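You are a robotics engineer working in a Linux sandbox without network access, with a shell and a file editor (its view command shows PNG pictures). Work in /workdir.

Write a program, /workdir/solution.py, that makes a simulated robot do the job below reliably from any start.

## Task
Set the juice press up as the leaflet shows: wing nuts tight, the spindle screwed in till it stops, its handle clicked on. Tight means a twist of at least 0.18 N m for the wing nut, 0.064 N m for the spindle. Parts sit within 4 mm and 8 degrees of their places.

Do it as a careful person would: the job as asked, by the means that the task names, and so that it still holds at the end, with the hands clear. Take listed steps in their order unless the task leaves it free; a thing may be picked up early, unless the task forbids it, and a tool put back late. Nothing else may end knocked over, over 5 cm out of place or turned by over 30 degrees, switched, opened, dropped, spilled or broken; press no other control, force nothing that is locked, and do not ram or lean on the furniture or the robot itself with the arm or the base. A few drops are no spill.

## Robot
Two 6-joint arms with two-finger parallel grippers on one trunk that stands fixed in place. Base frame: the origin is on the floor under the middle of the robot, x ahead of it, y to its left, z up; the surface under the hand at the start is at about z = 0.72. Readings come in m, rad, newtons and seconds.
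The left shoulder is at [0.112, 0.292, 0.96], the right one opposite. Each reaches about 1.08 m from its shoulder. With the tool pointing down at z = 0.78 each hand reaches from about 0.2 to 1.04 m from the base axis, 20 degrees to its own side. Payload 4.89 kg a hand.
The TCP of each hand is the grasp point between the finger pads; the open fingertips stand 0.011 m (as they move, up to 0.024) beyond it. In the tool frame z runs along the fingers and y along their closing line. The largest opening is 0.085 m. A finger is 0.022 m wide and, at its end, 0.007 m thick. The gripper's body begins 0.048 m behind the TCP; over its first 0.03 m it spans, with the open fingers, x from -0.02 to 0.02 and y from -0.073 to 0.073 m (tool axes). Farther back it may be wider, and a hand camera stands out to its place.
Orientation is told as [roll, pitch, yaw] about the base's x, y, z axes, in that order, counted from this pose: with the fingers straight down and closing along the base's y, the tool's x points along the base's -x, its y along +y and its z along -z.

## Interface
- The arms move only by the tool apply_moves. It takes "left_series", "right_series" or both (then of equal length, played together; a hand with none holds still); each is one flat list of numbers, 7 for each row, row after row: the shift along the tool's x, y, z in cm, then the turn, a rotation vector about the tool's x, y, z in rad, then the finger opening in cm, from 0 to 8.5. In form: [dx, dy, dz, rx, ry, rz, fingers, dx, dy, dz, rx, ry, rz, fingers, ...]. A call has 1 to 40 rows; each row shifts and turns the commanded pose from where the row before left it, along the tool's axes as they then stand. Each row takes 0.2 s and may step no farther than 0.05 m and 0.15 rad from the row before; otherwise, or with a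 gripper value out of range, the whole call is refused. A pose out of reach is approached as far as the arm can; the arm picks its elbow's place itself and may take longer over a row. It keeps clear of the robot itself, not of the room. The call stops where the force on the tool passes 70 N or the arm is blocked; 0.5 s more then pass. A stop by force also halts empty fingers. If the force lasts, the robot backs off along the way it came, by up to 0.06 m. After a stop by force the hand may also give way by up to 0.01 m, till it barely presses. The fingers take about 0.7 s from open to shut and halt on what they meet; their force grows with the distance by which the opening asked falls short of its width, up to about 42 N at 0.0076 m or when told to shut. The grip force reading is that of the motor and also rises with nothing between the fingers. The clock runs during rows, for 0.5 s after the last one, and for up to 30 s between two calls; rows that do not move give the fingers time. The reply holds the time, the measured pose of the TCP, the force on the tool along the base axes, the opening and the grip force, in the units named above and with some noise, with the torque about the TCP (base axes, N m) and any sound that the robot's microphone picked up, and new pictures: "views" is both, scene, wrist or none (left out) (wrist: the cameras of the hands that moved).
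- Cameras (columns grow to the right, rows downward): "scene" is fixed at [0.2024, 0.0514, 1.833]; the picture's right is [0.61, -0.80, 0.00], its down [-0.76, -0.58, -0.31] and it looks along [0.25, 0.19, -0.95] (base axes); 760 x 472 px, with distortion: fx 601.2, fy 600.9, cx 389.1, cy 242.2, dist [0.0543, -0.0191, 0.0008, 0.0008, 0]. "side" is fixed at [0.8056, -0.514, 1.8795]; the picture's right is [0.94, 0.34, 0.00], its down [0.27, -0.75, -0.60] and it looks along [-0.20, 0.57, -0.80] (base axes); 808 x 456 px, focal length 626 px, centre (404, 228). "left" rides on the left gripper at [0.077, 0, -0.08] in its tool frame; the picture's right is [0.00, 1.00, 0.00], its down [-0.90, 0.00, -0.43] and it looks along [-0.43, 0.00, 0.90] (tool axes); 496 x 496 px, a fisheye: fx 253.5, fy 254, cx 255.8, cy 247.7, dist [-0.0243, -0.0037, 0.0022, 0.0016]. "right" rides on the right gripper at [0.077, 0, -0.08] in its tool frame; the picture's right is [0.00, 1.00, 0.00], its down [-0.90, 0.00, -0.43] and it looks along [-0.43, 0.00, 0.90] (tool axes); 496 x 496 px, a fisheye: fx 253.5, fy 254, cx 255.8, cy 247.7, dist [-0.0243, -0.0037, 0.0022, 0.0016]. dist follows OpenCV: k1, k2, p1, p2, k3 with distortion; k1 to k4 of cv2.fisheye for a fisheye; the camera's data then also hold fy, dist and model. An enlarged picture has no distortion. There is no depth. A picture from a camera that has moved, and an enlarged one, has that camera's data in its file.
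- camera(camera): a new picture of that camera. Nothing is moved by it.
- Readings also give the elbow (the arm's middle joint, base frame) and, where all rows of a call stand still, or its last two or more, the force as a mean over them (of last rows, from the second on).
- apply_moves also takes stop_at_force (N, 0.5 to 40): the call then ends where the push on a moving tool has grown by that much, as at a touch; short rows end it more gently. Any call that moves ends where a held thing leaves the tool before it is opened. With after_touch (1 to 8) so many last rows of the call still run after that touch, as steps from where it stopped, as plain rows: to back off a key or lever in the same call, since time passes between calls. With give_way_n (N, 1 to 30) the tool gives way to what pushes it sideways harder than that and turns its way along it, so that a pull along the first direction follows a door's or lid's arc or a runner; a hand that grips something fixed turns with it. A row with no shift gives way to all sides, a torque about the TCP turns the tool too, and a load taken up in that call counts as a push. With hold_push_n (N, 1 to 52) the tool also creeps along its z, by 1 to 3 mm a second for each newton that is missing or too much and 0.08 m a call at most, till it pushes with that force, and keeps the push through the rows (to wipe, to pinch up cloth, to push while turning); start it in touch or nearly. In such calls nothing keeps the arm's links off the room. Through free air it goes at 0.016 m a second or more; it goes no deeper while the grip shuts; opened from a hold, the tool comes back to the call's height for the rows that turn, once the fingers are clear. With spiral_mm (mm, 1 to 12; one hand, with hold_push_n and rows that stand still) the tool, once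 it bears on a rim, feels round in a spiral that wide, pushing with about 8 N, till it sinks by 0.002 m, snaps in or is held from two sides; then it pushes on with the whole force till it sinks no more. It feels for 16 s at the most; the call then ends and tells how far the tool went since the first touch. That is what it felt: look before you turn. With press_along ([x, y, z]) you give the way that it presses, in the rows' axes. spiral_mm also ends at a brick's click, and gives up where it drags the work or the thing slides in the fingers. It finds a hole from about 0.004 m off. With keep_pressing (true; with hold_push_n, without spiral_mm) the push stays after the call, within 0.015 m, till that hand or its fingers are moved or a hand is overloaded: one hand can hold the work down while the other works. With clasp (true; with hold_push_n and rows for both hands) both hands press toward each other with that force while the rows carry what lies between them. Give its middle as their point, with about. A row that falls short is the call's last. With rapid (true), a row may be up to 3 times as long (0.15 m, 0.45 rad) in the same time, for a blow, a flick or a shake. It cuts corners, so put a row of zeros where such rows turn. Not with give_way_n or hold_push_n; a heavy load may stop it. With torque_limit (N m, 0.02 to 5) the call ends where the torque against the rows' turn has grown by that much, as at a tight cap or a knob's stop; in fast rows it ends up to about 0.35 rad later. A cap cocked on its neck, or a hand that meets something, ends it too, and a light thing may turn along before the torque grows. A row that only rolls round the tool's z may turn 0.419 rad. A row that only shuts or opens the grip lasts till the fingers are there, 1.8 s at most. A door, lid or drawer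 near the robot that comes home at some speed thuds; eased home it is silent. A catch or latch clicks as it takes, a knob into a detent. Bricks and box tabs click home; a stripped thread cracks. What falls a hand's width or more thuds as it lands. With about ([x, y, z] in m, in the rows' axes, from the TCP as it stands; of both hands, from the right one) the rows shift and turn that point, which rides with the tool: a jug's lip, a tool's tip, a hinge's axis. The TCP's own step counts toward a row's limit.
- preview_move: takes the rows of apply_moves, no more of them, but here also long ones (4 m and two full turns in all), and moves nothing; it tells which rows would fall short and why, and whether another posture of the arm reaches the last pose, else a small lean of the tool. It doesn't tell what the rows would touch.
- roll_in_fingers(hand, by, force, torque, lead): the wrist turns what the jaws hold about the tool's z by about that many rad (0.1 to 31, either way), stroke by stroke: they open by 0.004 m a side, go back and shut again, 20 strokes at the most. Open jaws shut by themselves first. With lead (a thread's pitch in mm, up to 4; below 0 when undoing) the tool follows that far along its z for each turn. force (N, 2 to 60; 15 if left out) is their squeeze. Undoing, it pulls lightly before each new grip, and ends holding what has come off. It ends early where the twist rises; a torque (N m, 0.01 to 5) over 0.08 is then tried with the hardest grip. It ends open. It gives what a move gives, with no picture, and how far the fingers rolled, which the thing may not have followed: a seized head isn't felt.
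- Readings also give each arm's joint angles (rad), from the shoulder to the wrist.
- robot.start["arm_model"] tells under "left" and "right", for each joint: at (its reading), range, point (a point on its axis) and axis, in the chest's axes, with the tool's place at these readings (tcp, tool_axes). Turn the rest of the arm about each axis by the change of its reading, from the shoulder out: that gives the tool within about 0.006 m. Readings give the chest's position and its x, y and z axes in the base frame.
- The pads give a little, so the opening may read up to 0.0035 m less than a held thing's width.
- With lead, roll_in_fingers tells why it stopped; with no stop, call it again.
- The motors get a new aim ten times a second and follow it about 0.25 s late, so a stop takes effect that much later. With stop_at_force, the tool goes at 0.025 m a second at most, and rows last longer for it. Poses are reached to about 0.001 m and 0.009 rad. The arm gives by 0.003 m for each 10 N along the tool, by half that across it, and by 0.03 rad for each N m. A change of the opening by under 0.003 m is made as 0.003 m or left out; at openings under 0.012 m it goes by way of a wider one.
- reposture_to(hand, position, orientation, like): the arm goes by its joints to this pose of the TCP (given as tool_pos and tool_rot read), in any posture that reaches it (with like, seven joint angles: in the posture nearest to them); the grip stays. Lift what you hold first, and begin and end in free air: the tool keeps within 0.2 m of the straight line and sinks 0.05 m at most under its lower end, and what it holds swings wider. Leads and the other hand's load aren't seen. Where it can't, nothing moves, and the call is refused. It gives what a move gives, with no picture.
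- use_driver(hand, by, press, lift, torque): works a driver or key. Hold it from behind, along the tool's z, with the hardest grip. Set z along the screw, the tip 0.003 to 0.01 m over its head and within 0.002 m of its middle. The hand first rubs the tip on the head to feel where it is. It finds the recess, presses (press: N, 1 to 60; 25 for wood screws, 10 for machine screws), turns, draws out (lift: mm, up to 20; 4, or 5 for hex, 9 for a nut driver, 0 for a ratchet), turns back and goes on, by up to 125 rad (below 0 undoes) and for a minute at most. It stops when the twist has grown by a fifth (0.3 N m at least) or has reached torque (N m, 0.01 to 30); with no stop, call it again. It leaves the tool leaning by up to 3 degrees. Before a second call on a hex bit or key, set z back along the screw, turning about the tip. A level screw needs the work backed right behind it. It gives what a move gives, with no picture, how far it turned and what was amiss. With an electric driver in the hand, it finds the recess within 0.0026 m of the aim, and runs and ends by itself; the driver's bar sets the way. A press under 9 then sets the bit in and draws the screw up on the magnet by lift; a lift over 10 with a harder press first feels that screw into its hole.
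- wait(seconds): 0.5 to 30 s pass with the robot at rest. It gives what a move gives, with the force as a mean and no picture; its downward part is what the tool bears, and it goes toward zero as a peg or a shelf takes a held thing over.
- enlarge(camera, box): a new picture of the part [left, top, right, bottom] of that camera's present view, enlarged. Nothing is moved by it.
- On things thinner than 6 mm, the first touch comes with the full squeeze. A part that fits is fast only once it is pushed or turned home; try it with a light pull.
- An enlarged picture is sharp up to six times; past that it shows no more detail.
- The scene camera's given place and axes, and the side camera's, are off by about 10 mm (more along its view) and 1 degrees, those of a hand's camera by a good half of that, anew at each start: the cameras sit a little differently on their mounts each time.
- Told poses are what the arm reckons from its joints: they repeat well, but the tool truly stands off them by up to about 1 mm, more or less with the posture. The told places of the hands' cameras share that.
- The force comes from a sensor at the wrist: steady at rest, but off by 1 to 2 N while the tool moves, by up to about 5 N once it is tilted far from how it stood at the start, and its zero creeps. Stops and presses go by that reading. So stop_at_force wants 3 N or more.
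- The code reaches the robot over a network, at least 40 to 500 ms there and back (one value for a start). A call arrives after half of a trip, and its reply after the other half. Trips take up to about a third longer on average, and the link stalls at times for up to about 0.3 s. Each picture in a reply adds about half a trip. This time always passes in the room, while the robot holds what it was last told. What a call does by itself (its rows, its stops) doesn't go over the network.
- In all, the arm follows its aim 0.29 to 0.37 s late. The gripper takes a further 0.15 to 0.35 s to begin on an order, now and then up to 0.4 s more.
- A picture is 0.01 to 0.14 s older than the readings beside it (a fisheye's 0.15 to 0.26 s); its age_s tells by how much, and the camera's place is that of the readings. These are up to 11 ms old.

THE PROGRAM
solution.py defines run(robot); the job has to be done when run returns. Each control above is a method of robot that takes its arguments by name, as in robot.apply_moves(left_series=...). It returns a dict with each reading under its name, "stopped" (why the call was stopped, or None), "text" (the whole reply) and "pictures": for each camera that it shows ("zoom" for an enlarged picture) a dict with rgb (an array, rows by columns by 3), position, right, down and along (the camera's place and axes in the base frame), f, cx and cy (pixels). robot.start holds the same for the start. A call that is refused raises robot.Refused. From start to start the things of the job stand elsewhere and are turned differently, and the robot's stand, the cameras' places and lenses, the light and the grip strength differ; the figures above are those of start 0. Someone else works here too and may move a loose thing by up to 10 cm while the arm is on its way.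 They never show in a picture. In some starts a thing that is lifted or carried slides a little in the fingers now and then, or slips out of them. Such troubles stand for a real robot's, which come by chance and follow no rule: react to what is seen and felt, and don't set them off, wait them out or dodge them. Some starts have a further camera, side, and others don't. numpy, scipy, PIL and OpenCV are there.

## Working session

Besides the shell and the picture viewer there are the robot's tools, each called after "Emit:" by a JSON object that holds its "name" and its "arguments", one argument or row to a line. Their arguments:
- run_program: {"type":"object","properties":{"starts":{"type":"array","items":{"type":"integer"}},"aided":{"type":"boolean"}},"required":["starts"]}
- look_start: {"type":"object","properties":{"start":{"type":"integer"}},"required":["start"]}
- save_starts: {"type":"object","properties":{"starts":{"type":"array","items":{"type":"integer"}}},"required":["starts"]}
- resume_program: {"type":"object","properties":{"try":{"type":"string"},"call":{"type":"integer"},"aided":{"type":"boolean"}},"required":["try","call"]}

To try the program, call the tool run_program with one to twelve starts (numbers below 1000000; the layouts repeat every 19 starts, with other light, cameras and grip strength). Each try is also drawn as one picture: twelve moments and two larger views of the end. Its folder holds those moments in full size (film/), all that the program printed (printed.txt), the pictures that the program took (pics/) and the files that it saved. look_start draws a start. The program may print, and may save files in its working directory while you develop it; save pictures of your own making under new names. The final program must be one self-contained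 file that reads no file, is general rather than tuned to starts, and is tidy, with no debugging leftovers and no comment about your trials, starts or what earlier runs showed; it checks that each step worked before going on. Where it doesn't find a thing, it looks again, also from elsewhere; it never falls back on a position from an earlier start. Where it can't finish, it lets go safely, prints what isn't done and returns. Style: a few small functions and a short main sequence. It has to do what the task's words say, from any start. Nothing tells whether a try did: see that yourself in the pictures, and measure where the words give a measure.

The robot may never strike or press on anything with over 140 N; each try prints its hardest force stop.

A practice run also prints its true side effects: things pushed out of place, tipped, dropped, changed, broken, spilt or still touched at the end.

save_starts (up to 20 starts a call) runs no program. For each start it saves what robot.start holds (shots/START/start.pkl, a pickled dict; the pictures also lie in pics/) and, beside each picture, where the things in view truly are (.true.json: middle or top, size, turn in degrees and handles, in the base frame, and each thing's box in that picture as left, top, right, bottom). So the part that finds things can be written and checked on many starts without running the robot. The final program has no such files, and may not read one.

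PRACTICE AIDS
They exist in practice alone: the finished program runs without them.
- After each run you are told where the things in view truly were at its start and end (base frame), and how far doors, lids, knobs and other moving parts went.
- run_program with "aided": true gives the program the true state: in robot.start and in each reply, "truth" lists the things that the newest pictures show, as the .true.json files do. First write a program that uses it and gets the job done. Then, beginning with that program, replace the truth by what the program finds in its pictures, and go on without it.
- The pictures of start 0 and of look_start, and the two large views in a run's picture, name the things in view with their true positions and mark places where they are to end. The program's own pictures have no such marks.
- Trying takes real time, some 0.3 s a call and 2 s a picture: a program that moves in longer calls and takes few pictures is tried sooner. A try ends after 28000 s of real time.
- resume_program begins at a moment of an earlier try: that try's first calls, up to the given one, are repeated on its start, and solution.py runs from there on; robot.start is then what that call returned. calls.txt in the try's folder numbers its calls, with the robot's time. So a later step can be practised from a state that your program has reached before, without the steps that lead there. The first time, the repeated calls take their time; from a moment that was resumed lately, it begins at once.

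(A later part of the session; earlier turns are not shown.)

```bash
cd /workdir && cat src/00_head.py src/10_geom.py src/20_models.py
```

```text
"""Sets the juice press up as its leaflet shows.

Every part is a small model of convex solids. The hand cameras are calibrated on the
press frame; parts are found by colour and placed by fitting their edges; grips are chosen
by checking the hand and arm against all that is known to stand around.
"""
import collections
import contextlib
import functools
import itertools

import cv2
import numpy as np
from scipy.spatial import ConvexHull
from scipy.spatial.transform import Rotation

MM = 0.001
FAR = 15 * MM
X, Y, Z = np.eye(3)


class Trouble(Exception):
    """A step did not work out."""


# ---------------------------------------------------------------- poses and solids

def pose(at=(0, 0, 0), turn=(0, 0, 0)):
    """4x4 pose from a place and a rotation vector."""
    T = np.eye(4)
    T[:3, :3] = cv2.Rodrigues(np.array(turn, float))[0]
    T[:3, 3] = at
    return T


def spin(axis, degrees):
    return pose(turn=axis * np.radians(degrees))


def inv(T):
    return np.linalg.inv(T)


def put(T, points):
    return points @ T[:3, :3].T + T[:3, 3]


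def unit(v):
    return v / (np.linalg.norm(v, axis=-1, keepdims=True) + 1e-12)


def turn_of(T):
    return Rotation.from_matrix(T[:3, :3]).as_rotvec()


def apart(A, B):
    """Distance and angle between two poses."""
    return np.linalg.norm(A[:3, 3] - B[:3, 3]), np.linalg.norm(turn_of(inv(A) @ B))


def lean(T):
    """Angle of a pose's z from the vertical, in degrees."""
    return np.degrees(np.arccos(np.clip(T[2, 2], -1, 1)))


def level(T):
    """The pose stood upright, by the least turn."""
    return pose(T[:3, 3], unit(np.cross(T[:3, 2], Z)) * np.radians(lean(T))) @ pose(turn=turn_of(T))


def lathe(*rings, at=(0, 0, 0), axis=Z):
    """Corners of a turned body from (radius, height) pairs, in mm."""
    n = 48 if max(r for r, _ in rings) > 18 else 24
    a = np.arange(n) * 2 * np.pi / n
    rim = np.c_[np.cos(a), np.sin(a)] / np.cos(np.pi / n) ** 0.7
    points = np.vstack([np.c_[r * rim, np.full(n, z)] for r, z in rings])
    return np.roll(points, np.argmax(axis) + 1, axis=1) + at


def block(xs, ys, zs, T=np.eye(4)):
    """Corners of a box from its spans, in mm."""
    return put(T, np.array(list(itertools.product(xs, ys, zs)), float))


class Solid:
    """A convex body, perhaps with bores along z, as bounding planes and edge samples."""

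    def __init__(self, corners, colour=None, bores=(), drawn=True):
        self.corners, self.colour, self.drawn = corners * MM, colour, drawn
        self.half = np.ptp(self.corners, axis=0) / 2
        self.middle = self.corners.min(0) + self.half
        self.radius = np.linalg.norm(self.corners - self.middle, axis=1).max()
        self.planes, self.edges = self.outline(self.corners, drawn)
        self.bores, self.bore_corners = [], [bore * MM for bore in bores]
        for bore in self.bore_corners:
            planes, edges = self.outline(bore)
            self.bores.append(planes[abs(planes[:, 2]) < 0.9])
            edges = edges[edges[:, 12] > 0]
            edges[:, 6:12] = np.tile(Z, 2) * np.sign(edges[:, 8:9] + edges[:, 11:12])
            self.edges = np.vstack([self.edges, edges])

    @staticmethod
    def outline(corners, drawn=True):
        """Planes, and rows of (point, tangent, two face normals, is a crease, length)."""
        hull, rows = ConvexHull(corners), []
        for i, j in ((i, j) for i, js in enumerate(hull.neighbors) for j in js if j > i and drawn):
            m, n = hull.equations[[i, j], :3]
            if m @ n < 0.9999:
                a, b = corners[np.intersect1d(hull.simplices[i], hull.simplices[j])]
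                length = np.linalg.norm(b - a)
                count = int(np.clip(np.ceil(np.sqrt(length / MM) * 1.5 - 2), 1, 20))
                rows += [np.r_[a + (b - a) * (k + 0.5) / count, unit(b - a), m, n, m @ n < 0.85,
                               length / count] for k in range(count)]
        return np.unique(hull.equations.round(7), axis=0), np.reshape(rows, (-1, 14))

    def hides(self, points, eye):
        """Which points this body hides from the eye."""
        def span(planes):
            height = planes[:, :3] @ eye + planes[:, 3]
            slope = (points - eye) @ planes[:, :3].T
            t = -height / np.where(abs(slope) < 1e-12, 1e-12, slope)
            return (np.where(slope < 0, t, 0).max(1).clip(0),
                    np.where(slope >= 0, t, 1).min(1).clip(None, 1))
        enter, leave = span(self.planes)
        hidden = (leave - enter) * np.linalg.norm(points - eye, axis=1) > 0.6 * MM
        for bore in self.bores:
            first, last = span(bore)
            hidden &= (first > enter + 0.002) | (last < leave - 0.002)
        return hidden

    def distance(self, points):
        """Distance of points from the body; negative inside."""
        d = (points @ self.planes[:, :3].T + self.planes[:, 3]).max(1)
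        for bore in self.bores:
            d = np.maximum(d, -(points @ bore[:, :3].T + bore[:, 3]).max(1))
        return d


class Model:
    """A rigid thing made of solids.

    colour is the one to search it by, fold its symmetry about its z (0 if round), rests are
    the turns in which it may lie, and tips those from which it settles upright when let go.
    """

    def __init__(self, name, *solids, colour=None, fold=0, rests=(), tips=()):
        self.name, self.solids, self.colour, self.fold = name, solids, colour, fold
        self.rests, self.tips = [np.eye(4), *rests], list(tips)
        self.edges = np.vstack([s.edges for s in solids])
        self.owner = np.concatenate([np.full(len(s.edges), i) for i, s in enumerate(solids)])
        self.corners = np.vstack([s.corners for s in solids])
        self.middle = Z * (self.corners[:, 2].min() + self.corners[:, 2].max()) / 2
        self.radius = np.linalg.norm(self.corners - self.middle, axis=1).max()
        skin = np.vstack([self.corners, self.edges[:, :3]])
        self.skin = skin[np.unique(np.round(skin / (4 * MM)), axis=0, return_index=True)[1]]

    def hides(self, T, points, eye):
        back = inv(T)
        points, eye = put(back, points), put(back, eye)
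        way, hidden = unit(points - eye), np.zeros(len(points), bool)
        for s in self.solids:
            off = s.middle - eye
            near = ~hidden & (off @ off - (way @ off) ** 2 < s.radius ** 2)
            if near.any():
                hidden[near] = s.hides(points[near], eye)
        return hidden

    def distance(self, T, points):
        points = put(inv(T), points)
        return np.min([s.distance(points) for s in self.solids], axis=0)

    def gaps(self, T, points):
        """For each solid, its distance from the nearest of the points, up to FAR."""
        points = put(inv(T), points)
        near = [points[(abs(points - s.middle) < s.half + FAR).all(1)] for s in self.solids]
        return [min(s.distance(p).min(), FAR) if len(p) else FAR for s, p in zip(self.solids, near)]

    def seen_edges(self, T, eye, others=()):
        """Indices of the edge samples that show from the eye, and which of them are outline."""
        sight = put(inv(T), eye) - self.edges[:, :3]
        a, b = ((sight * self.edges[:, k:k + 3]).sum(1) > 0 for k in (6, 9))
        shown = np.flatnonzero((a != b) | (self.edges[:, 12] > 0) & a & b)
        for model, at in [(self, T), *others]:
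            shown = shown[~model.hides(at, put(T, self.edges[shown, :3]), eye)]
        return shown, (a != b)[shown]


def gaps(model, T, things):
    """Distances, up to FAR, between a model and each solid of the things."""
    skin, middle, found = put(T, model.skin), put(T, model.middle), [FAR]
    for other, at in things:
        if np.linalg.norm(put(at, other.middle) - middle) < other.radius + model.radius + FAR:
            found += [*other.gaps(at, skin), min(model.gaps(T, put(at, other.skin)))]
    return np.array(found)


# ---------------------------------------------------------------- the kit and the bench (mm, z up)

def hole(radius, low, high, x=0, y=0):
    return lathe((radius, low), (radius, high), at=(x, y, 0))


def wing(side):
    outline = [(6.8, 3.5), (13.8, 5.2), (18.8, 14.1), (16.9, 20.9), (11.2, 20.9), (6.8, 12)]
    return Solid(np.array([(side * x, y, z) for x, z in outline for y in (-1.7, 1.7)]), 'brass')


def easel(ys):
    return Solid(np.array([(x, y, z) for x, z in [(156, 0), (307, 270), (380, 270), (380, 0)] for y in ys]))


ON_SIDE, OVER = spin(X, 90), spin(X, 180)
POST_Y, POST_TOP, STUD_TOP, BASE_TOP, PEDESTAL_TOP, RING_X, TABLE_EDGE = 78.1, 196, 230, 12, 62, -91.4, -430
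FRAME = Model(
    'press frame',
    Solid(block((-119, 65), (-99, 99), (0, BASE_TOP)), 'green'),
    Solid(lathe((47.3, 12), (47.3, 56.5)), 'green'),
    Solid(lathe((63, 56.5), (63, PEDESTAL_TOP)), 'green'),
    Solid(lathe((26, 12), (26, 16), at=(RING_X, 0, 0)), 'green', [hole(22.2, 12, 16, RING_X)]),
    *[Solid(lathe((4.6, 12), (4.6, 14), at=(x, y, 0))) for x in (-106.5, 52.2) for y in (-85.2, 85.2)],
    *[Solid(lathe((2, 62), (2, 70.8), at=(-59.3, y, 0))) for y in (-8.5, 8.5)],
    *[Solid(block((55.1, 62.1), (-6, 6), (62, 70.6), spin(Z, a)), 'green') for a in (45, 135, 225, 315)],
    *[Solid(lathe(*rings, at=(0, y, 0)), colour) for y in (-POST_Y, POST_Y) for colour, *rings in (
        ('green', (13.1, 12), (13.1, 27.3)), (None, (7.9, 27.3), (7.9, POST_TOP)),
        (None, (3.85, POST_TOP), (3.85, STUD_TOP - 1.3), (3.2, STUD_TOP - 0.3)))],
    colour='green', fold=1)
# The frame is bolted down, so the bench, its walls, the leaflets and the other kit are given from it.
BENCH = Model(
    'bench',
    Solid(block((TABLE_EDGE, 400), (-1200, 400), (-50, 0))),
    Solid(block((-1500, 500), (378, 600), (-700, 900))),
    Solid(block((378, 600), (-1500, 600), (-700, 900))),
    easel((-224, 204)), easel((-935, -505)),
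    Solid(block((-158, 155), (-590, -371), (0, 13))),
    Solid(block((-153, 135), (-590, -381), (0, 70))),
    Solid(block((-200, 155), (-1100, -600), (0, 260))))
SOCKET, SOCKET_DEPTH = np.array([-32.8, -64.8, 8]) * MM, 33 * MM
BOARD = Model(
    'parts board',
    Solid(block((-152.4, 152.4), (-99.8, 99.8), (0, 8)), 'wood'),
    Solid(block((-126.6, -118.8), (-29, 84), (8, 17)), 'wood'),
    *[Solid(block((97.3, 148), (y - 5, y + 5), (8, 18)), 'wood') for y in (-50, 50)],
    Solid(lathe((13, 8), (13, 40.5), at=(-32.8, -64.8, 0)), 'wood', [hole(7.6, 8, 40.5, -32.8, -64.8)]),
    colour='wood', fold=1)
BEAKER = Model(
    'beaker', Solid(lathe((19.7, 0), (22.1, 42.4)), 'orange', [hole(18.9, 3, 42.4)]),
    Solid(lathe((19.4, 0), (19.4, 3)), 'orange', drawn=False), colour='orange', rests=[spin(X, 87), OVER])
SPOUT = Model('spout', Solid(lathe((5.2, -81.5), (5.2, -54), at=(0, 0, 8.8), axis=X)))
PAN = Model(
    'pan',
    Solid(lathe((54.6, 0), (54.6, 21.5)), None, [hole(50.6, 3, 21.5)]),
    Solid(lathe((54.7, 21.5), (54.7, 23.9)), 'blue', [hole(50.6, 21.5, 23.9)]),
    Solid(lathe((50.6, 0), (50.6, 3)), drawn=False),
    Solid(lathe((7.7, 3), (7.7, 7.5), (6.4, 9))), *SPOUT.solids,
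    colour='blue', fold=1, rests=[OVER], tips=[spin(Y, 38), spin(Y, 52)])
DISC = Model('drain disc', Solid(lathe((30, 0), (30, 10.2)), 'black', [hole(10.2, 0, 10.2)]), colour='black')
BASKET = Model(
    'basket',
    Solid(lathe((43.8, 0), (43.8, 73.5)), 'red', [hole(41, 0, 73.5)], drawn=False),
    Solid(lathe((43.9, 0), (43.9, 0.3))), Solid(lathe((40.9, 0), (40.9, 58.7)), 'red', drawn=False),
    colour='red', rests=[ON_SIDE])
PLATE = Model('pressing plate', Solid(lathe((40, 0), (40, 8)), 'wood'),
              Solid(lathe((12.1, 8), (12.1, 30.3), (11, 31.5)), 'wood'), colour='wood', rests=[spin(X, 140)])
BEAM = Model(
    'cross beam',
    Solid(block((-92.2, 92.2), (-14, 14), (0, 16)), 'green', [hole(4.7, 0, 16, x) for x in (-POST_Y, POST_Y)]),
    Solid(lathe((13, 16), (13, 26.2)), 'brass', [hole(8, 16, 26.2)]), colour='green', fold=2, rests=[ON_SIDE])
WASHER = Model('washer', Solid(lathe((12.05, 0), (12.05, 3.2)), 'grey', [hole(4.5, 0, 3.2)]))
NUT = Model('wing nut', Solid(lathe((8.4, 0), (8.4, 12)), 'brass', [hole(4.6, 0, 12)]), wing(1), wing(-1),
            colour='brass', fold=2, rests=[ON_SIDE])
SPINDLE = Model(
    'spindle',
    Solid(lathe((3.6, 0), (4.85, 1.5), (4.85, 29.5))), Solid(lathe((5.5, 29.5), (5.5, 85.7))),
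    Solid(lathe((12.9, 85.7), (13.9, 86.7), (13.9, 100.7), (12.9, 101.7)), 'black'),
    Solid(lathe((5, 101.7), (5, 113))), colour='black', rests=[spin(X, 84.4)])
HANDLE = Model(
    'handle',
    Solid(lathe((13, 0), (13, 16.2), (11.1, 18.4)), 'red', [hole(5.6, 0, 12)]),
    Solid(lathe((5.7, 12), (5.7, 18.4)), 'red', drawn=False),
    Solid(lathe((4.75, -42), (4.75, 42), at=(0, 0, 10), axis=X), 'red'),
    *[Solid(lathe((4.75, s * 40.2), (7.7, s * 43.2), (7.7, s * 49.2), (4.5, s * 52.2), at=(0, 0, 10), axis=X), 'red')
      for s in (-1, 1)],
    colour='red', fold=2, rests=[OVER, ON_SIDE], tips=[spin(X, 35), spin(X, 45), spin(Y, 60), spin(Y, 70)])


def fingertip(gap):
    """How far the fingertips stand beyond the TCP at an opening (both in mm)."""
    return np.interp(gap, [0, 20, 40, 60, 72, 85], [23.7, 23.9, 22.3, 18.5, 15.2, 10.7])


@functools.cache
def jaws(gap):
    """The palm, the fingers and their links at an opening (mm), in the tool frame."""
    tip, y = fingertip(gap), gap / 2
    links = [(13, y, tip - 38), (13, y + 15, tip - 38), (14, y + 33, tip - 46), (20, y, tip - 56),
             (20, 64 + y / 4, -73 - y / 2), (20, 0, -95), (20, 45, -103)]
    finger = [block((-11, 11), (y, y + 7.5), (tip - 38, tip)), block((-9, 9), (y, y + 14), (tip - 38, tip - 7)),
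              np.array([(side * a, b, c) for a, b, c in links for side in (-1, 1)])]
    return Model('jaws', *[Solid(f * [1, side, 1]) for f in finger for side in (-1, 1)], PALM)


def pad(inner, outer):
    outline = [(11, -26.75), (11, 5.9), (9.55, 9.25), (6.2, 10.7)]
    return Solid(np.array([(side * x, y, z) for x, z in outline for side in (-1, 1) for y in (inner, outer)]))


OPEN_PADS = Model('pads', *[pad(side * y, side * (y + thick)) for side in (-1, 1) for y, thick in ((42.7, 1.5), (44.2, 5))])
MOUNT = pose((0.077, 0, -0.08)) @ spin(Y, -25.5) @ spin(Z, 90)
PALM = Solid(np.vstack([block((-20, 20), (-22, 22), (-103, -48)), block((-36, 36), (-22, 22), (-103, -62))]))
HAND_BODY = [Solid(lathe((39, -200), (39, -100))), Solid(block((35, 100), (-16, 16), (-128, -82))),
             Solid(block((-58, -30), (-20, 20), (-130, -84)))]
IDLE_HAND = Model('other hand', Solid(lathe((75, 25), (105, -80), (105, -310))))


@functools.cache
def gripper(gap):
    """The whole hand with its camera."""
    return Model('hand', *jaws(gap).solids, *HAND_BODY)
```

```bash
cd /workdir && cat src/30_view.py src/40_find.py src/50_hand.py
```

```text
# ---------------------------------------------------------------- pictures and fitting

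# hue range (degrees), least saturation, most saturation, most brightness against the table's
COLOURS = {'red': (-22, 10, 0.48, 1, 9), 'orange': (9, 30, 0.68, 1, 9), 'brass': (30, 62, 0.70, 1, 9),
           'wood': (20, 46, 0.36, 0.70, 9), 'green': (95, 180, 0.22, 1, 9), 'blue': (200, 260, 0.28, 1, 9),
           'black': (-180, 360, 0, 0.45, 0.7), 'grey': (-180, 360, 0, 0.25, 9)}
READING_NOISE = 1.2 * MM, 0.006


def told_pose(picture):
    axes = np.array([picture['right'], picture['down'], picture['along']]).T
    return pose(picture['position'], Rotation.from_matrix(axes).as_rotvec())


class Lens:
    """A hand's camera: its told mount and its error on it, both in the tool frame, and the table's colour in it."""

    def __init__(self, picture, tool):
        self.mount, self.error = inv(tool) @ told_pose(picture), np.eye(4)
        if np.all(np.less(apart(self.mount, MOUNT), READING_NOISE)):
            self.mount = MOUNT
        rgb = picture['rgb'].reshape(-1, 3).astype(np.float32) + 1
        grey = rgb[(rgb.min(1) > 50) & (rgb.min(1) > 0.7 * rgb.max(1))]
        self.table = np.median(grey, axis=0)


class View:
    """One picture, the tool pose it was taken at, and the jaws that cover some of it."""

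    def __init__(self, picture, lens, gap):
        self.data, self.rgb, self.lens = picture, picture['rgb'], lens
        self.tool = told_pose(picture) @ inv(lens.mount)
        self.size, self.maps, self.cover = self.rgb.shape[1::-1], {}, [(jaws(round(gap)), self.tool)]

    @property
    def camera(self):
        return self.tool @ self.lens.error @ self.lens.mount

    @property
    def eye(self):
        return self.camera[:3, 3]

    def project(self, points):
        """Pixel positions of points in the base frame."""
        d, (x, y, z) = self.data, put(inv(self.camera), points).T
        k, r = d.get('dist', np.zeros(5)), np.hypot(x, y) + 1e-12
        if d.get('model') == 'fisheye':
            t = np.arctan2(r, z)
            gain = t * np.polyval([k[3], k[2], k[1], k[0], 1], t * t) / r
        else:
            z = np.maximum(z, 0.01)
            gain = np.polyval([k[4], k[1], k[0], 1], np.minimum(r / z, 1) ** 2) / z
        return np.stack([x * gain * d['f'] + d['cx'], y * gain * d.get('fy', d['f']) + d['cy']], -1) - 0.5

    def shows(self, pixels, margin=2):
        return np.all((pixels > margin) & (pixels < np.subtract(self.size, margin + 1)), axis=-1)

    def colour(self, name):
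        """Map from 0 to 1 of where the picture has this colour."""
        if name not in self.maps:
            rgb = cv2.GaussianBlur(self.rgb.astype(np.float32), (0, 0), 0.8) / self.lens.table
            hue, sat, value = cv2.split(cv2.cvtColor(rgb, cv2.COLOR_RGB2HSV))
            low, high, pale, deep, bright = COLOURS[name]
            hue = (hue - (low + high) / 2 + 180) % 360 - 180
            slack = np.minimum.reduce([((high - low) / 2 - abs(hue)) / 6, (bright - value) / 0.2,
                                       (sat - pale) / 0.1 + (pale == 0), (deep - sat) / 0.1 + (deep == 1)])
            self.maps[name] = np.clip(slack + 0.5, 0, 1)
        return self.maps[name]

    def tones(self, octave):
        """The picture with even noise in light and dark, blurred for a search step of 2**octave."""
        if octave not in self.maps:
            tones = np.sqrt(self.rgb.astype(np.float32) / self.lens.table + 0.02)
            tones = 1.8 * tones - 0.8 * tones.mean(2, keepdims=True)
            self.maps[octave] = cv2.GaussianBlur(tones, (0, 0), 0.7 * 2 ** octave)
        return self.maps[octave]


def sample(image, pixels):
    return cv2.remap(image, pixels.astype(np.float32), None, cv2.INTER_LINEAR,
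                     borderMode=cv2.BORDER_REPLICATE)


class Trace:
    """A model's visible edge samples in one view, and the picture's edges across each of them."""

    def __init__(self, model, T, view, reach, others):
        index, outline = model.seen_edges(T, view.eye, [*others, *view.cover])
        pixels = view.project(put(T, model.edges[index, :3]))
        keep = view.shows(pixels, 4)
        self.view, self.edges, self.pixels, self.weight = view, model.edges[index[keep]], pixels[keep], np.zeros(0)
        if not keep.any():
            return
        points, outline, owner = put(T, self.edges[:, :3]), outline[keep], model.owner[index[keep]]
        along = view.project(points + self.edges[:, 3:6] @ T[:3, :3].T * MM) - self.pixels
        scale = view.data['f'] / np.linalg.norm(points - view.eye, axis=1).mean()
        self.weight = np.sqrt(np.linalg.norm(along, axis=1) * self.edges[:, 13] / MM).clip(0, 5)
        self.weight *= np.where(outline, 1, 0.6)
        along = unit(along)
        across = along[:, ::-1] * [1, -1]
        out = view.project(points + (self.edges[:, 6:9] + self.edges[:, 9:12]) @ T[:3, :3].T * MM)
        self.across = across * np.where(((out - self.pixels) * across).sum(1) < 0, -1, 1)[:, None]
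        self.spread = max(reach * scale, 0.9)
        octave = int(np.clip(np.round(np.log2(self.spread / 4)), 0, 3))
        steps = np.arange(-14, 15) * 2.0 ** octave
        line = self.pixels[:, None] + self.across[:, None] * steps[:, None]
        left, mid, right = (sample(view.tones(octave), line + along[:, None] * s * 1.5 * 2 ** octave)
                            for s in (-1, 0, 1))
        rise = np.linalg.norm(np.gradient(left + mid + right, axis=1), axis=2) / 3
        rise = np.maximum(rise - np.linalg.norm(right - left, axis=2) / 3, 0)
        before, here, after = rise[:, :-2], rise[:, 1:-1], rise[:, 2:]
        shift = np.clip((after - before) / (2 * (2 * here - before - after) + 1e-9), -0.5, 0.5)
        self.offsets = steps[1:-1] + shift * 2 ** octave
        self.strength = ((here >= before) & (here > after)) * here ** 2 / (here ** 2 + 0.03 ** 2)
        for i, solid in enumerate(model.solids):
            rows = (outline | (not solid.drawn)) & (owner == i)
            if solid.colour in COLOURS and rows.any():
                aside = self.across[rows, None] * 2.5 * 2 ** octave
                inner, outer = (sample(view.colour(solid.colour), line[rows, 1:-1] + s * aside) for s in (-1, 1))
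                self.strength[rows] *= 0.25 + 0.75 * (inner if solid.drawn else abs(inner - outer))

    def shifts(self, T):
        return ((self.view.project(put(T, self.edges[:, :3])) - self.pixels) * self.across).sum(1)

    def match(self, T):
        """For each sample: how far the best edge lies from it, and how well that edge supports it."""
        gaps = self.offsets - self.shifts(T)[:, None]
        support = self.strength * np.exp(-0.5 * (gaps / self.spread) ** 2)
        best = np.arange(len(gaps)), support.argmax(1)
        return gaps[best], support[best]


def nudge(model, T, step):
    """T shifted and turned, along the base axes, about the model's middle."""
    middle = put(T, model.middle)
    return pose(middle + step[:3], step[3:]) @ pose(-middle) @ T


def fit(model, T, views, freedom, reaches, others=(), mount=()):
    """Moves a model onto its edges in the views; returns the pose and a score from 0 to 1.

    freedom is how far the pose may be off (3 shifts, 3 turns) and reaches are the search widths,
    coarse to fine. If the mount is given a freedom too, the camera's error is solved for as well.
    """
    spread, error = np.r_[freedom, mount] + 1e-7, views[0].lens.error
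    state, score = np.zeros(len(spread)), 0

    def placed(state):
        if len(mount):
            views[0].lens.error = pose(state[6:9], state[9:]) @ error
        return nudge(model, T, state[:6])

    for reach in reaches:
        traces = [Trace(model, placed(state), view, reach, others) for view in views]
        traces = [t for t in traces if len(t.edges)]
        if sum(len(t.edges) for t in traces) < 12:
            return placed(state), 0
        slopes = np.array([np.concatenate([t.shifts(at) / t.spread for at in [placed(state + step)] for t in traces])
                           for step in np.eye(len(state)) * 1e-5]).T / 1e-5
        for _ in range(4):
            at = placed(state)
            gaps, support = np.hstack([np.divide(t.match(at), [[t.spread], [1]]) for t in traces])
            weight = np.concatenate([t.weight for t in traces])
            pull = slopes.T * support * weight / 4
            state = state + np.linalg.solve(pull @ slopes + np.diag(spread ** -2.0),
                                            pull @ gaps - state / spread ** 2)
        score = support @ weight / weight.sum()
    return placed(state), score


# ---------------------------------------------------------------- searching by colour and outline

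def outline_mask(size, pixels):
    mask = np.zeros(size[::-1], np.uint8)
    hull = cv2.convexHull(np.round(np.clip(pixels, -3000, 3000) * 8).astype(np.int32))
    return cv2.fillConvexPoly(mask, hull, 1, shift=3) > 0


def free_pixels(view, things, colour):
    """1 where neither the hand nor a known thing of this colour shows in the view."""
    taken = np.zeros(view.size[::-1], np.uint8)
    solids = [(s, T) for model, T in things for s in model.solids if colour and s.colour == colour]
    for solid, T in solids + [(s, T) for model, T in view.cover for s in model.solids]:
        corners = put(T, solid.corners)
        if ((corners - view.eye) @ view.camera[:3, 2]).min() > 0.01:
            taken |= outline_mask(view.size, view.project(corners))
    return 1 - cv2.dilate(taken, np.ones((3, 3), np.uint8)).astype(np.float32)


def grain(image):
    """The direction of the edge at each pixel, as a vector of the doubled angle, no longer than 1."""
    dy, dx = np.gradient(np.atleast_3d(image), axis=(0, 1))
    xx, yy, xy = ((a * b).sum(2) for a, b in ((dx, dx), (dy, dy), (dx, dy)))
    return np.dstack([xx - yy, 2 * xy]) / (xx + yy + 0.03 ** 2)[..., None]


class Grid:
    """A level square raster over the table."""

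    def __init__(self, middle, half, step):
        line = np.arange(-int(half / step), int(half / step) + 1) * step
        self.step, self.xy = step, np.stack(np.meshgrid(middle[0] + line, middle[1] + line), -1)

    def spread(self, function, z):
        """A smooth function of points, over the raster at height z."""
        sparse = np.c_[cv2.resize(self.xy, (64, 64)).reshape(-1, 2), np.full(64 * 64, z)]
        return cv2.resize(function(sparse).reshape(64, 64, -1), self.xy.shape[:2])

    def gather(self, views, weights, colour, z):
        """Where the views show a colour, and their grain, laid on the plane at height z."""
        total, count = np.array([0.035, 0, 0]), 0.1
        for view, weight in zip(views, weights):
            pixels = self.spread(view.project, z)
            weight = (sample(weight, pixels) * view.shows(pixels))[..., None]
            tones = sample(view.tones(int(self.step > 2 * MM)), pixels)
            total = total + np.dstack([sample(view.colour(colour or 'grey'), pixels), grain(tones)]) * weight
            count = count + weight
        return (total / count).astype(np.float32)


def template(model, T, step):
    """Weights for a gathered raster that answer to the model as seen from above."""
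    half = int((model.radius + 8 * MM) / step)
    size, middle = (2 * half + 1,) * 2, put(T, model.middle)[:2]
    paint, palette = np.zeros(size), [0, *COLOURS, None]
    for solid in sorted(model.solids, key=lambda s: put(T, s.corners)[:, 2].max()):
        mask = outline_mask(size, (put(T, solid.corners)[:, :2] - middle) / step + half)
        for bore in solid.bore_corners if abs(T[2, 2]) > 0.9 else ():
            mask &= ~outline_mask(size, (put(T, bore)[:, :2] - middle) / step + half)
        paint[mask] = palette.index(solid.colour)
    own = np.uint8(paint == palette.index(model.colour)) * bool(model.colour)
    ring = cv2.dilate(own, np.ones((2 * int(np.ceil(5 * MM / step)) + 1,) * 2, np.uint8)) - own
    edges = cv2.GaussianBlur(grain(paint), (0, 0), 0.8)
    return np.float32(np.dstack([own / (own.sum() + 1) - 0.7 * ring / (ring.sum() + 1), edges / np.hypot(*edges.T).sum()]))


def resting(model, rest, floor):
    """The pose in which the model lies in this turn with its middle over the origin."""
    x, y, _ = put(rest, model.middle)
    return pose((-x, -y, floor - put(rest, model.corners)[:, 2].min())) @ rest


def matches(model, rest, views, middle, half, floors, known=()):
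    """Poses in which the model's look from above matches the views, with how well, best first."""
    grid, found = Grid(middle, half + model.radius, np.clip(model.radius / 18, 1.4 * MM, 4 * MM)), []
    weights = [free_pixels(view, known, model.colour) for view in views]
    sweep = 360 if abs(rest[2, 2]) < 0.99 else 360 // model.fold if model.fold and model is not PAN else 1
    poses = [spin(Z, a) @ resting(model, rest, 0) for a in range(0, sweep, 12)]
    kernels = [template(model, T, grid.step) for T in poses]
    edges = model.edges[model.seen_edges(poses[0], Z)[0]]
    height = np.average(put(poses[0], edges[:, :3])[:, 2], weights=edges[:, 13])
    for floor in floors:
        image = grid.gather(views, weights, model.colour, floor + height)
        for T, kernel in zip(poses, kernels):
            match = sum(cv2.filter2D(image[..., k], -1, kernel[..., k], borderType=cv2.BORDER_CONSTANT) for k in range(3))
            peaks = np.argwhere((match == cv2.dilate(match, np.ones((9, 9)))) & (match > 0.15))
            found += [(pose((*grid.xy[i, j], floor)) @ T, match[i, j])
                      for i, j in sorted(peaks, key=lambda peak: -match[tuple(peak)])[:8]]
    return sorted(found, key=lambda match: -match[1])


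def distinct(model, found, count=4):
    """The best few of some matches that differ from each other in place or in the way they lie."""
    poses, found = [], sorted(found, key=lambda match: -match[1])
    for T, match in found:
        if len(poses) < count and match > 0.6 * found[0][1] and not any(
                np.linalg.norm(put(T - other, model.middle)[:2]) < min(model.radius, 0.06)
                and T[:3, 2] @ other[:3, 2] > 0.6 for other in poses):
            poses.append(T)
    return poses


# ---------------------------------------------------------------- the arms and their hands

DOWN = spin(Y, 180)
ARM_REACH, ARM_GIRTH, ROLL_RANGE = 0.81, 0.056, 2.95
CAMERA, SIGHT = MOUNT[:3, 3], MOUNT[:3, 2]


def gaze(yaw, slant):
    """The turn of the tool in which its camera looks toward yaw, this far off the vertical."""
    return spin(Z, yaw) @ spin(Y, 25.5 - slant) @ DOWN


def raised(T, height):
    return pose(Z * height) @ T


class Arm:
    """The build of an arm, with its elbow up and its forearm on the outer side of the tool."""

    def __init__(self, name):
        self.name, self.side = name, 1 if name == 'left' else -1
        self.base = np.array([0.06, 0.42 * self.side, 0.96])

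    def posture(self, T):
        """For a tool pose: the wrist's three joints, out to the forearm's end, and the wrist's roll."""
        wrist, (a, b, c) = T[:3, 3] - 0.242 * T[:3, 2], T[:3, 2]
        x, y, _ = wrist - self.base
        heading = np.arctan2(y, x) + self.side * np.arcsin(min(0.134 / np.hypot(x, y), 1))
        u, v = -np.sin(heading), np.cos(heading)
        out = unit(np.array([-c * v, c * u, a * v - b * u]))
        joints = wrist + np.array([0 * out, -0.1 * out, -0.1 * out + 0.127 * self.side * np.array([u, v, 0])])
        return joints, np.arctan2(out @ T[:3, 1], -out @ T[:3, 0])

    def roll(self, T):
        return self.posture(T)[1]

    def rolled(self, T, roll):
        return T @ pose(turn=Z * (roll - self.roll(T)))

    def forearm(self, T):
        """Points in the wrist's joints and along the forearm."""
        wrist, bend, end = self.posture(T)[0]
        way, length = unit(end - self.base), np.linalg.norm(end - self.base)
        along = min((0.425 ** 2 + length ** 2 - 0.392 ** 2) / (2 * length), 0.425)
        elbow = self.base + along * way + np.sqrt(0.425 ** 2 - along ** 2) * unit(Z - way[2] * way)
        corner = 1.1 * bend - 0.1 * wrist
        return np.vstack([np.linspace(wrist - 0.02 * T[:3, 2], corner, 4),
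                          np.linspace(corner, 1.16 * end - 0.16 * bend, 5), np.linspace(end, elbow, 12)])

    def overreach(self, T):
        return np.linalg.norm(self.posture(T)[0][2] - self.base) - ARM_REACH

    def reachable(self, T):
        (wrist, bend, end), roll = self.posture(T)
        return (0.22 < np.linalg.norm(end - self.base) < ARM_REACH and abs(roll) < ROLL_RANGE
                and min(wrist[0], T[0, 3]) > 0.26 and abs(unit(end - bend) @ T[:3, 2]) < 0.85)

    def within_reach(self, T):
        """The pose, drawn level toward the shoulder as far as the arm needs."""
        for _ in range(6):
            T = pose(unit((self.base - T[:3, 3]) * [1, 1, 0]) * max(self.overreach(T) + 0.02, 0)) @ T
        return T

    def leg(self, A, B, step=0.045):
        """Poses, a row apart, on the straight way from A to B that keeps the wrist's roll in range."""
        swing = np.cross(A[:3, 2], B[:3, 2])
        swing = unit(swing) * np.arctan2(np.linalg.norm(swing), A[:3, 2] @ B[:3, 2])
        first, last = self.roll(A), self.roll(B)
        count = max(int(np.ceil(max(apart(A, B)[0] / step, apart(A, B)[1] / 0.14))), 1)
        while True:
            path = [self.rolled(pose(A[:3, 3] + s * (B[:3, 3] - A[:3, 3]), swing * s) @ pose(turn=turn_of(A)),
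                                first + s * (last - first)) for s in np.linspace(0, 1, count + 1)]
            if max(apart(*pair)[1] for pair in itertools.pairwise(path)) < 0.145:
                return path[1:]
            count += 1 + count // 8


class Hand(Arm):
    """One hand: T is where it is, aim where it was sent, gap and opening are the same for its fingers (mm)."""

    def __init__(self, robot, name):
        super().__init__(name)
        self.note(robot.start)
        self.robot, self.picture = robot, robot.start['pictures'][name]
        self.lens, self.opening = Lens(self.picture, self.T), 85

    def note(self, reply):
        self.reply, self.gap = reply, reply[f'{self.name}_finger_gap'] / MM
        self.twist = reply[f'{self.name}_ft_torque'][2]
        turn = Rotation.from_euler('xyz', reply[f'{self.name}_tool_rot']).as_rotvec()
        self.aim = self.T = pose(reply[f'{self.name}_tool_pos'], turn) @ DOWN
        return reply.get('stopped')

    def play(self, path, **options):
        """Runs through poses a row apart; tells why it was stopped, if it was."""
        path = [self.aim, *path]
        for i in range(0, len(path) - 1, 40):
            steps = [inv(A) @ B for A, B in itertools.pairwise(path[i:i + 41])]
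            rows = [float(v) for step in steps for v in (*step[:3, 3] * 100, *turn_of(step), self.opening / 10)]
            stopped = self.note(self.robot.apply_moves(**{f'{self.name}_series': rows}, **options))
            if stopped or 'spiral_mm' in options:
                return stopped
            self.aim = path[i:i + 41][-1]
            if 'hold_push_n' in options:
                self.aim = raised(self.aim, (self.T - self.aim)[2, 3])

    def move(self, *poses, step=0.045, rest=3, **options):
        """Goes straight from pose to pose, and rests for some rows."""
        path = [self.aim]
        for T in poses:
            path += self.leg(path[-1], T, step)
        stopped = self.play(path[1:] + path[-1:] * rest, **options)
        if rest and not stopped:
            self.settle()
        return stopped

    def settle(self):
        """Takes where the free hand has come to rest as its aim, so that the next move makes up for the lag."""
        self.aim = pose(self.T[:3, 3], turn_of(self.aim @ pose(turn=0.3 * turn_of(inv(self.aim) @ self.T))))

    def twirl(self, angle, step, **options):
        """Rolls the wrist by an angle, clockwise as the hand sees it."""
        angles = np.linspace(0, angle, int(abs(angle) / step) + 2)[1:]
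        return self.play([self.aim @ pose(turn=Z * a) for a in (*angles, angle, angle)], **options)

    def fingers(self, opening):
        self.opening = float(np.clip(opening, 0, 85))
        self.play([self.aim] * 2)

    def spread(self, opening):
        """Sets the empty fingers to an opening, unless they have it."""
        if abs(self.gap - opening) > 2:
            self.fingers(opening)

    def look(self, point, radius):
        """A picture of what lies within a radius round a point."""
        eye = View(self.picture, self.lens, self.gap)
        eye.tool = self.T
        half = max(int(eye.data['f'] * np.arctan2(radius, np.linalg.norm(point - eye.eye))), 36)
        if half > 135:
            picture = self.robot.camera(camera=self.name)['pictures'][self.name]
        else:
            u, v = np.clip(eye.project(point), half, np.subtract(eye.size, half)).astype(int).tolist()
            picture = self.robot.enlarge(camera=self.name, box=[u - half, v - half, u + half, v + half])['pictures']['zoom']
        return View(picture, self.lens, self.gap)
```

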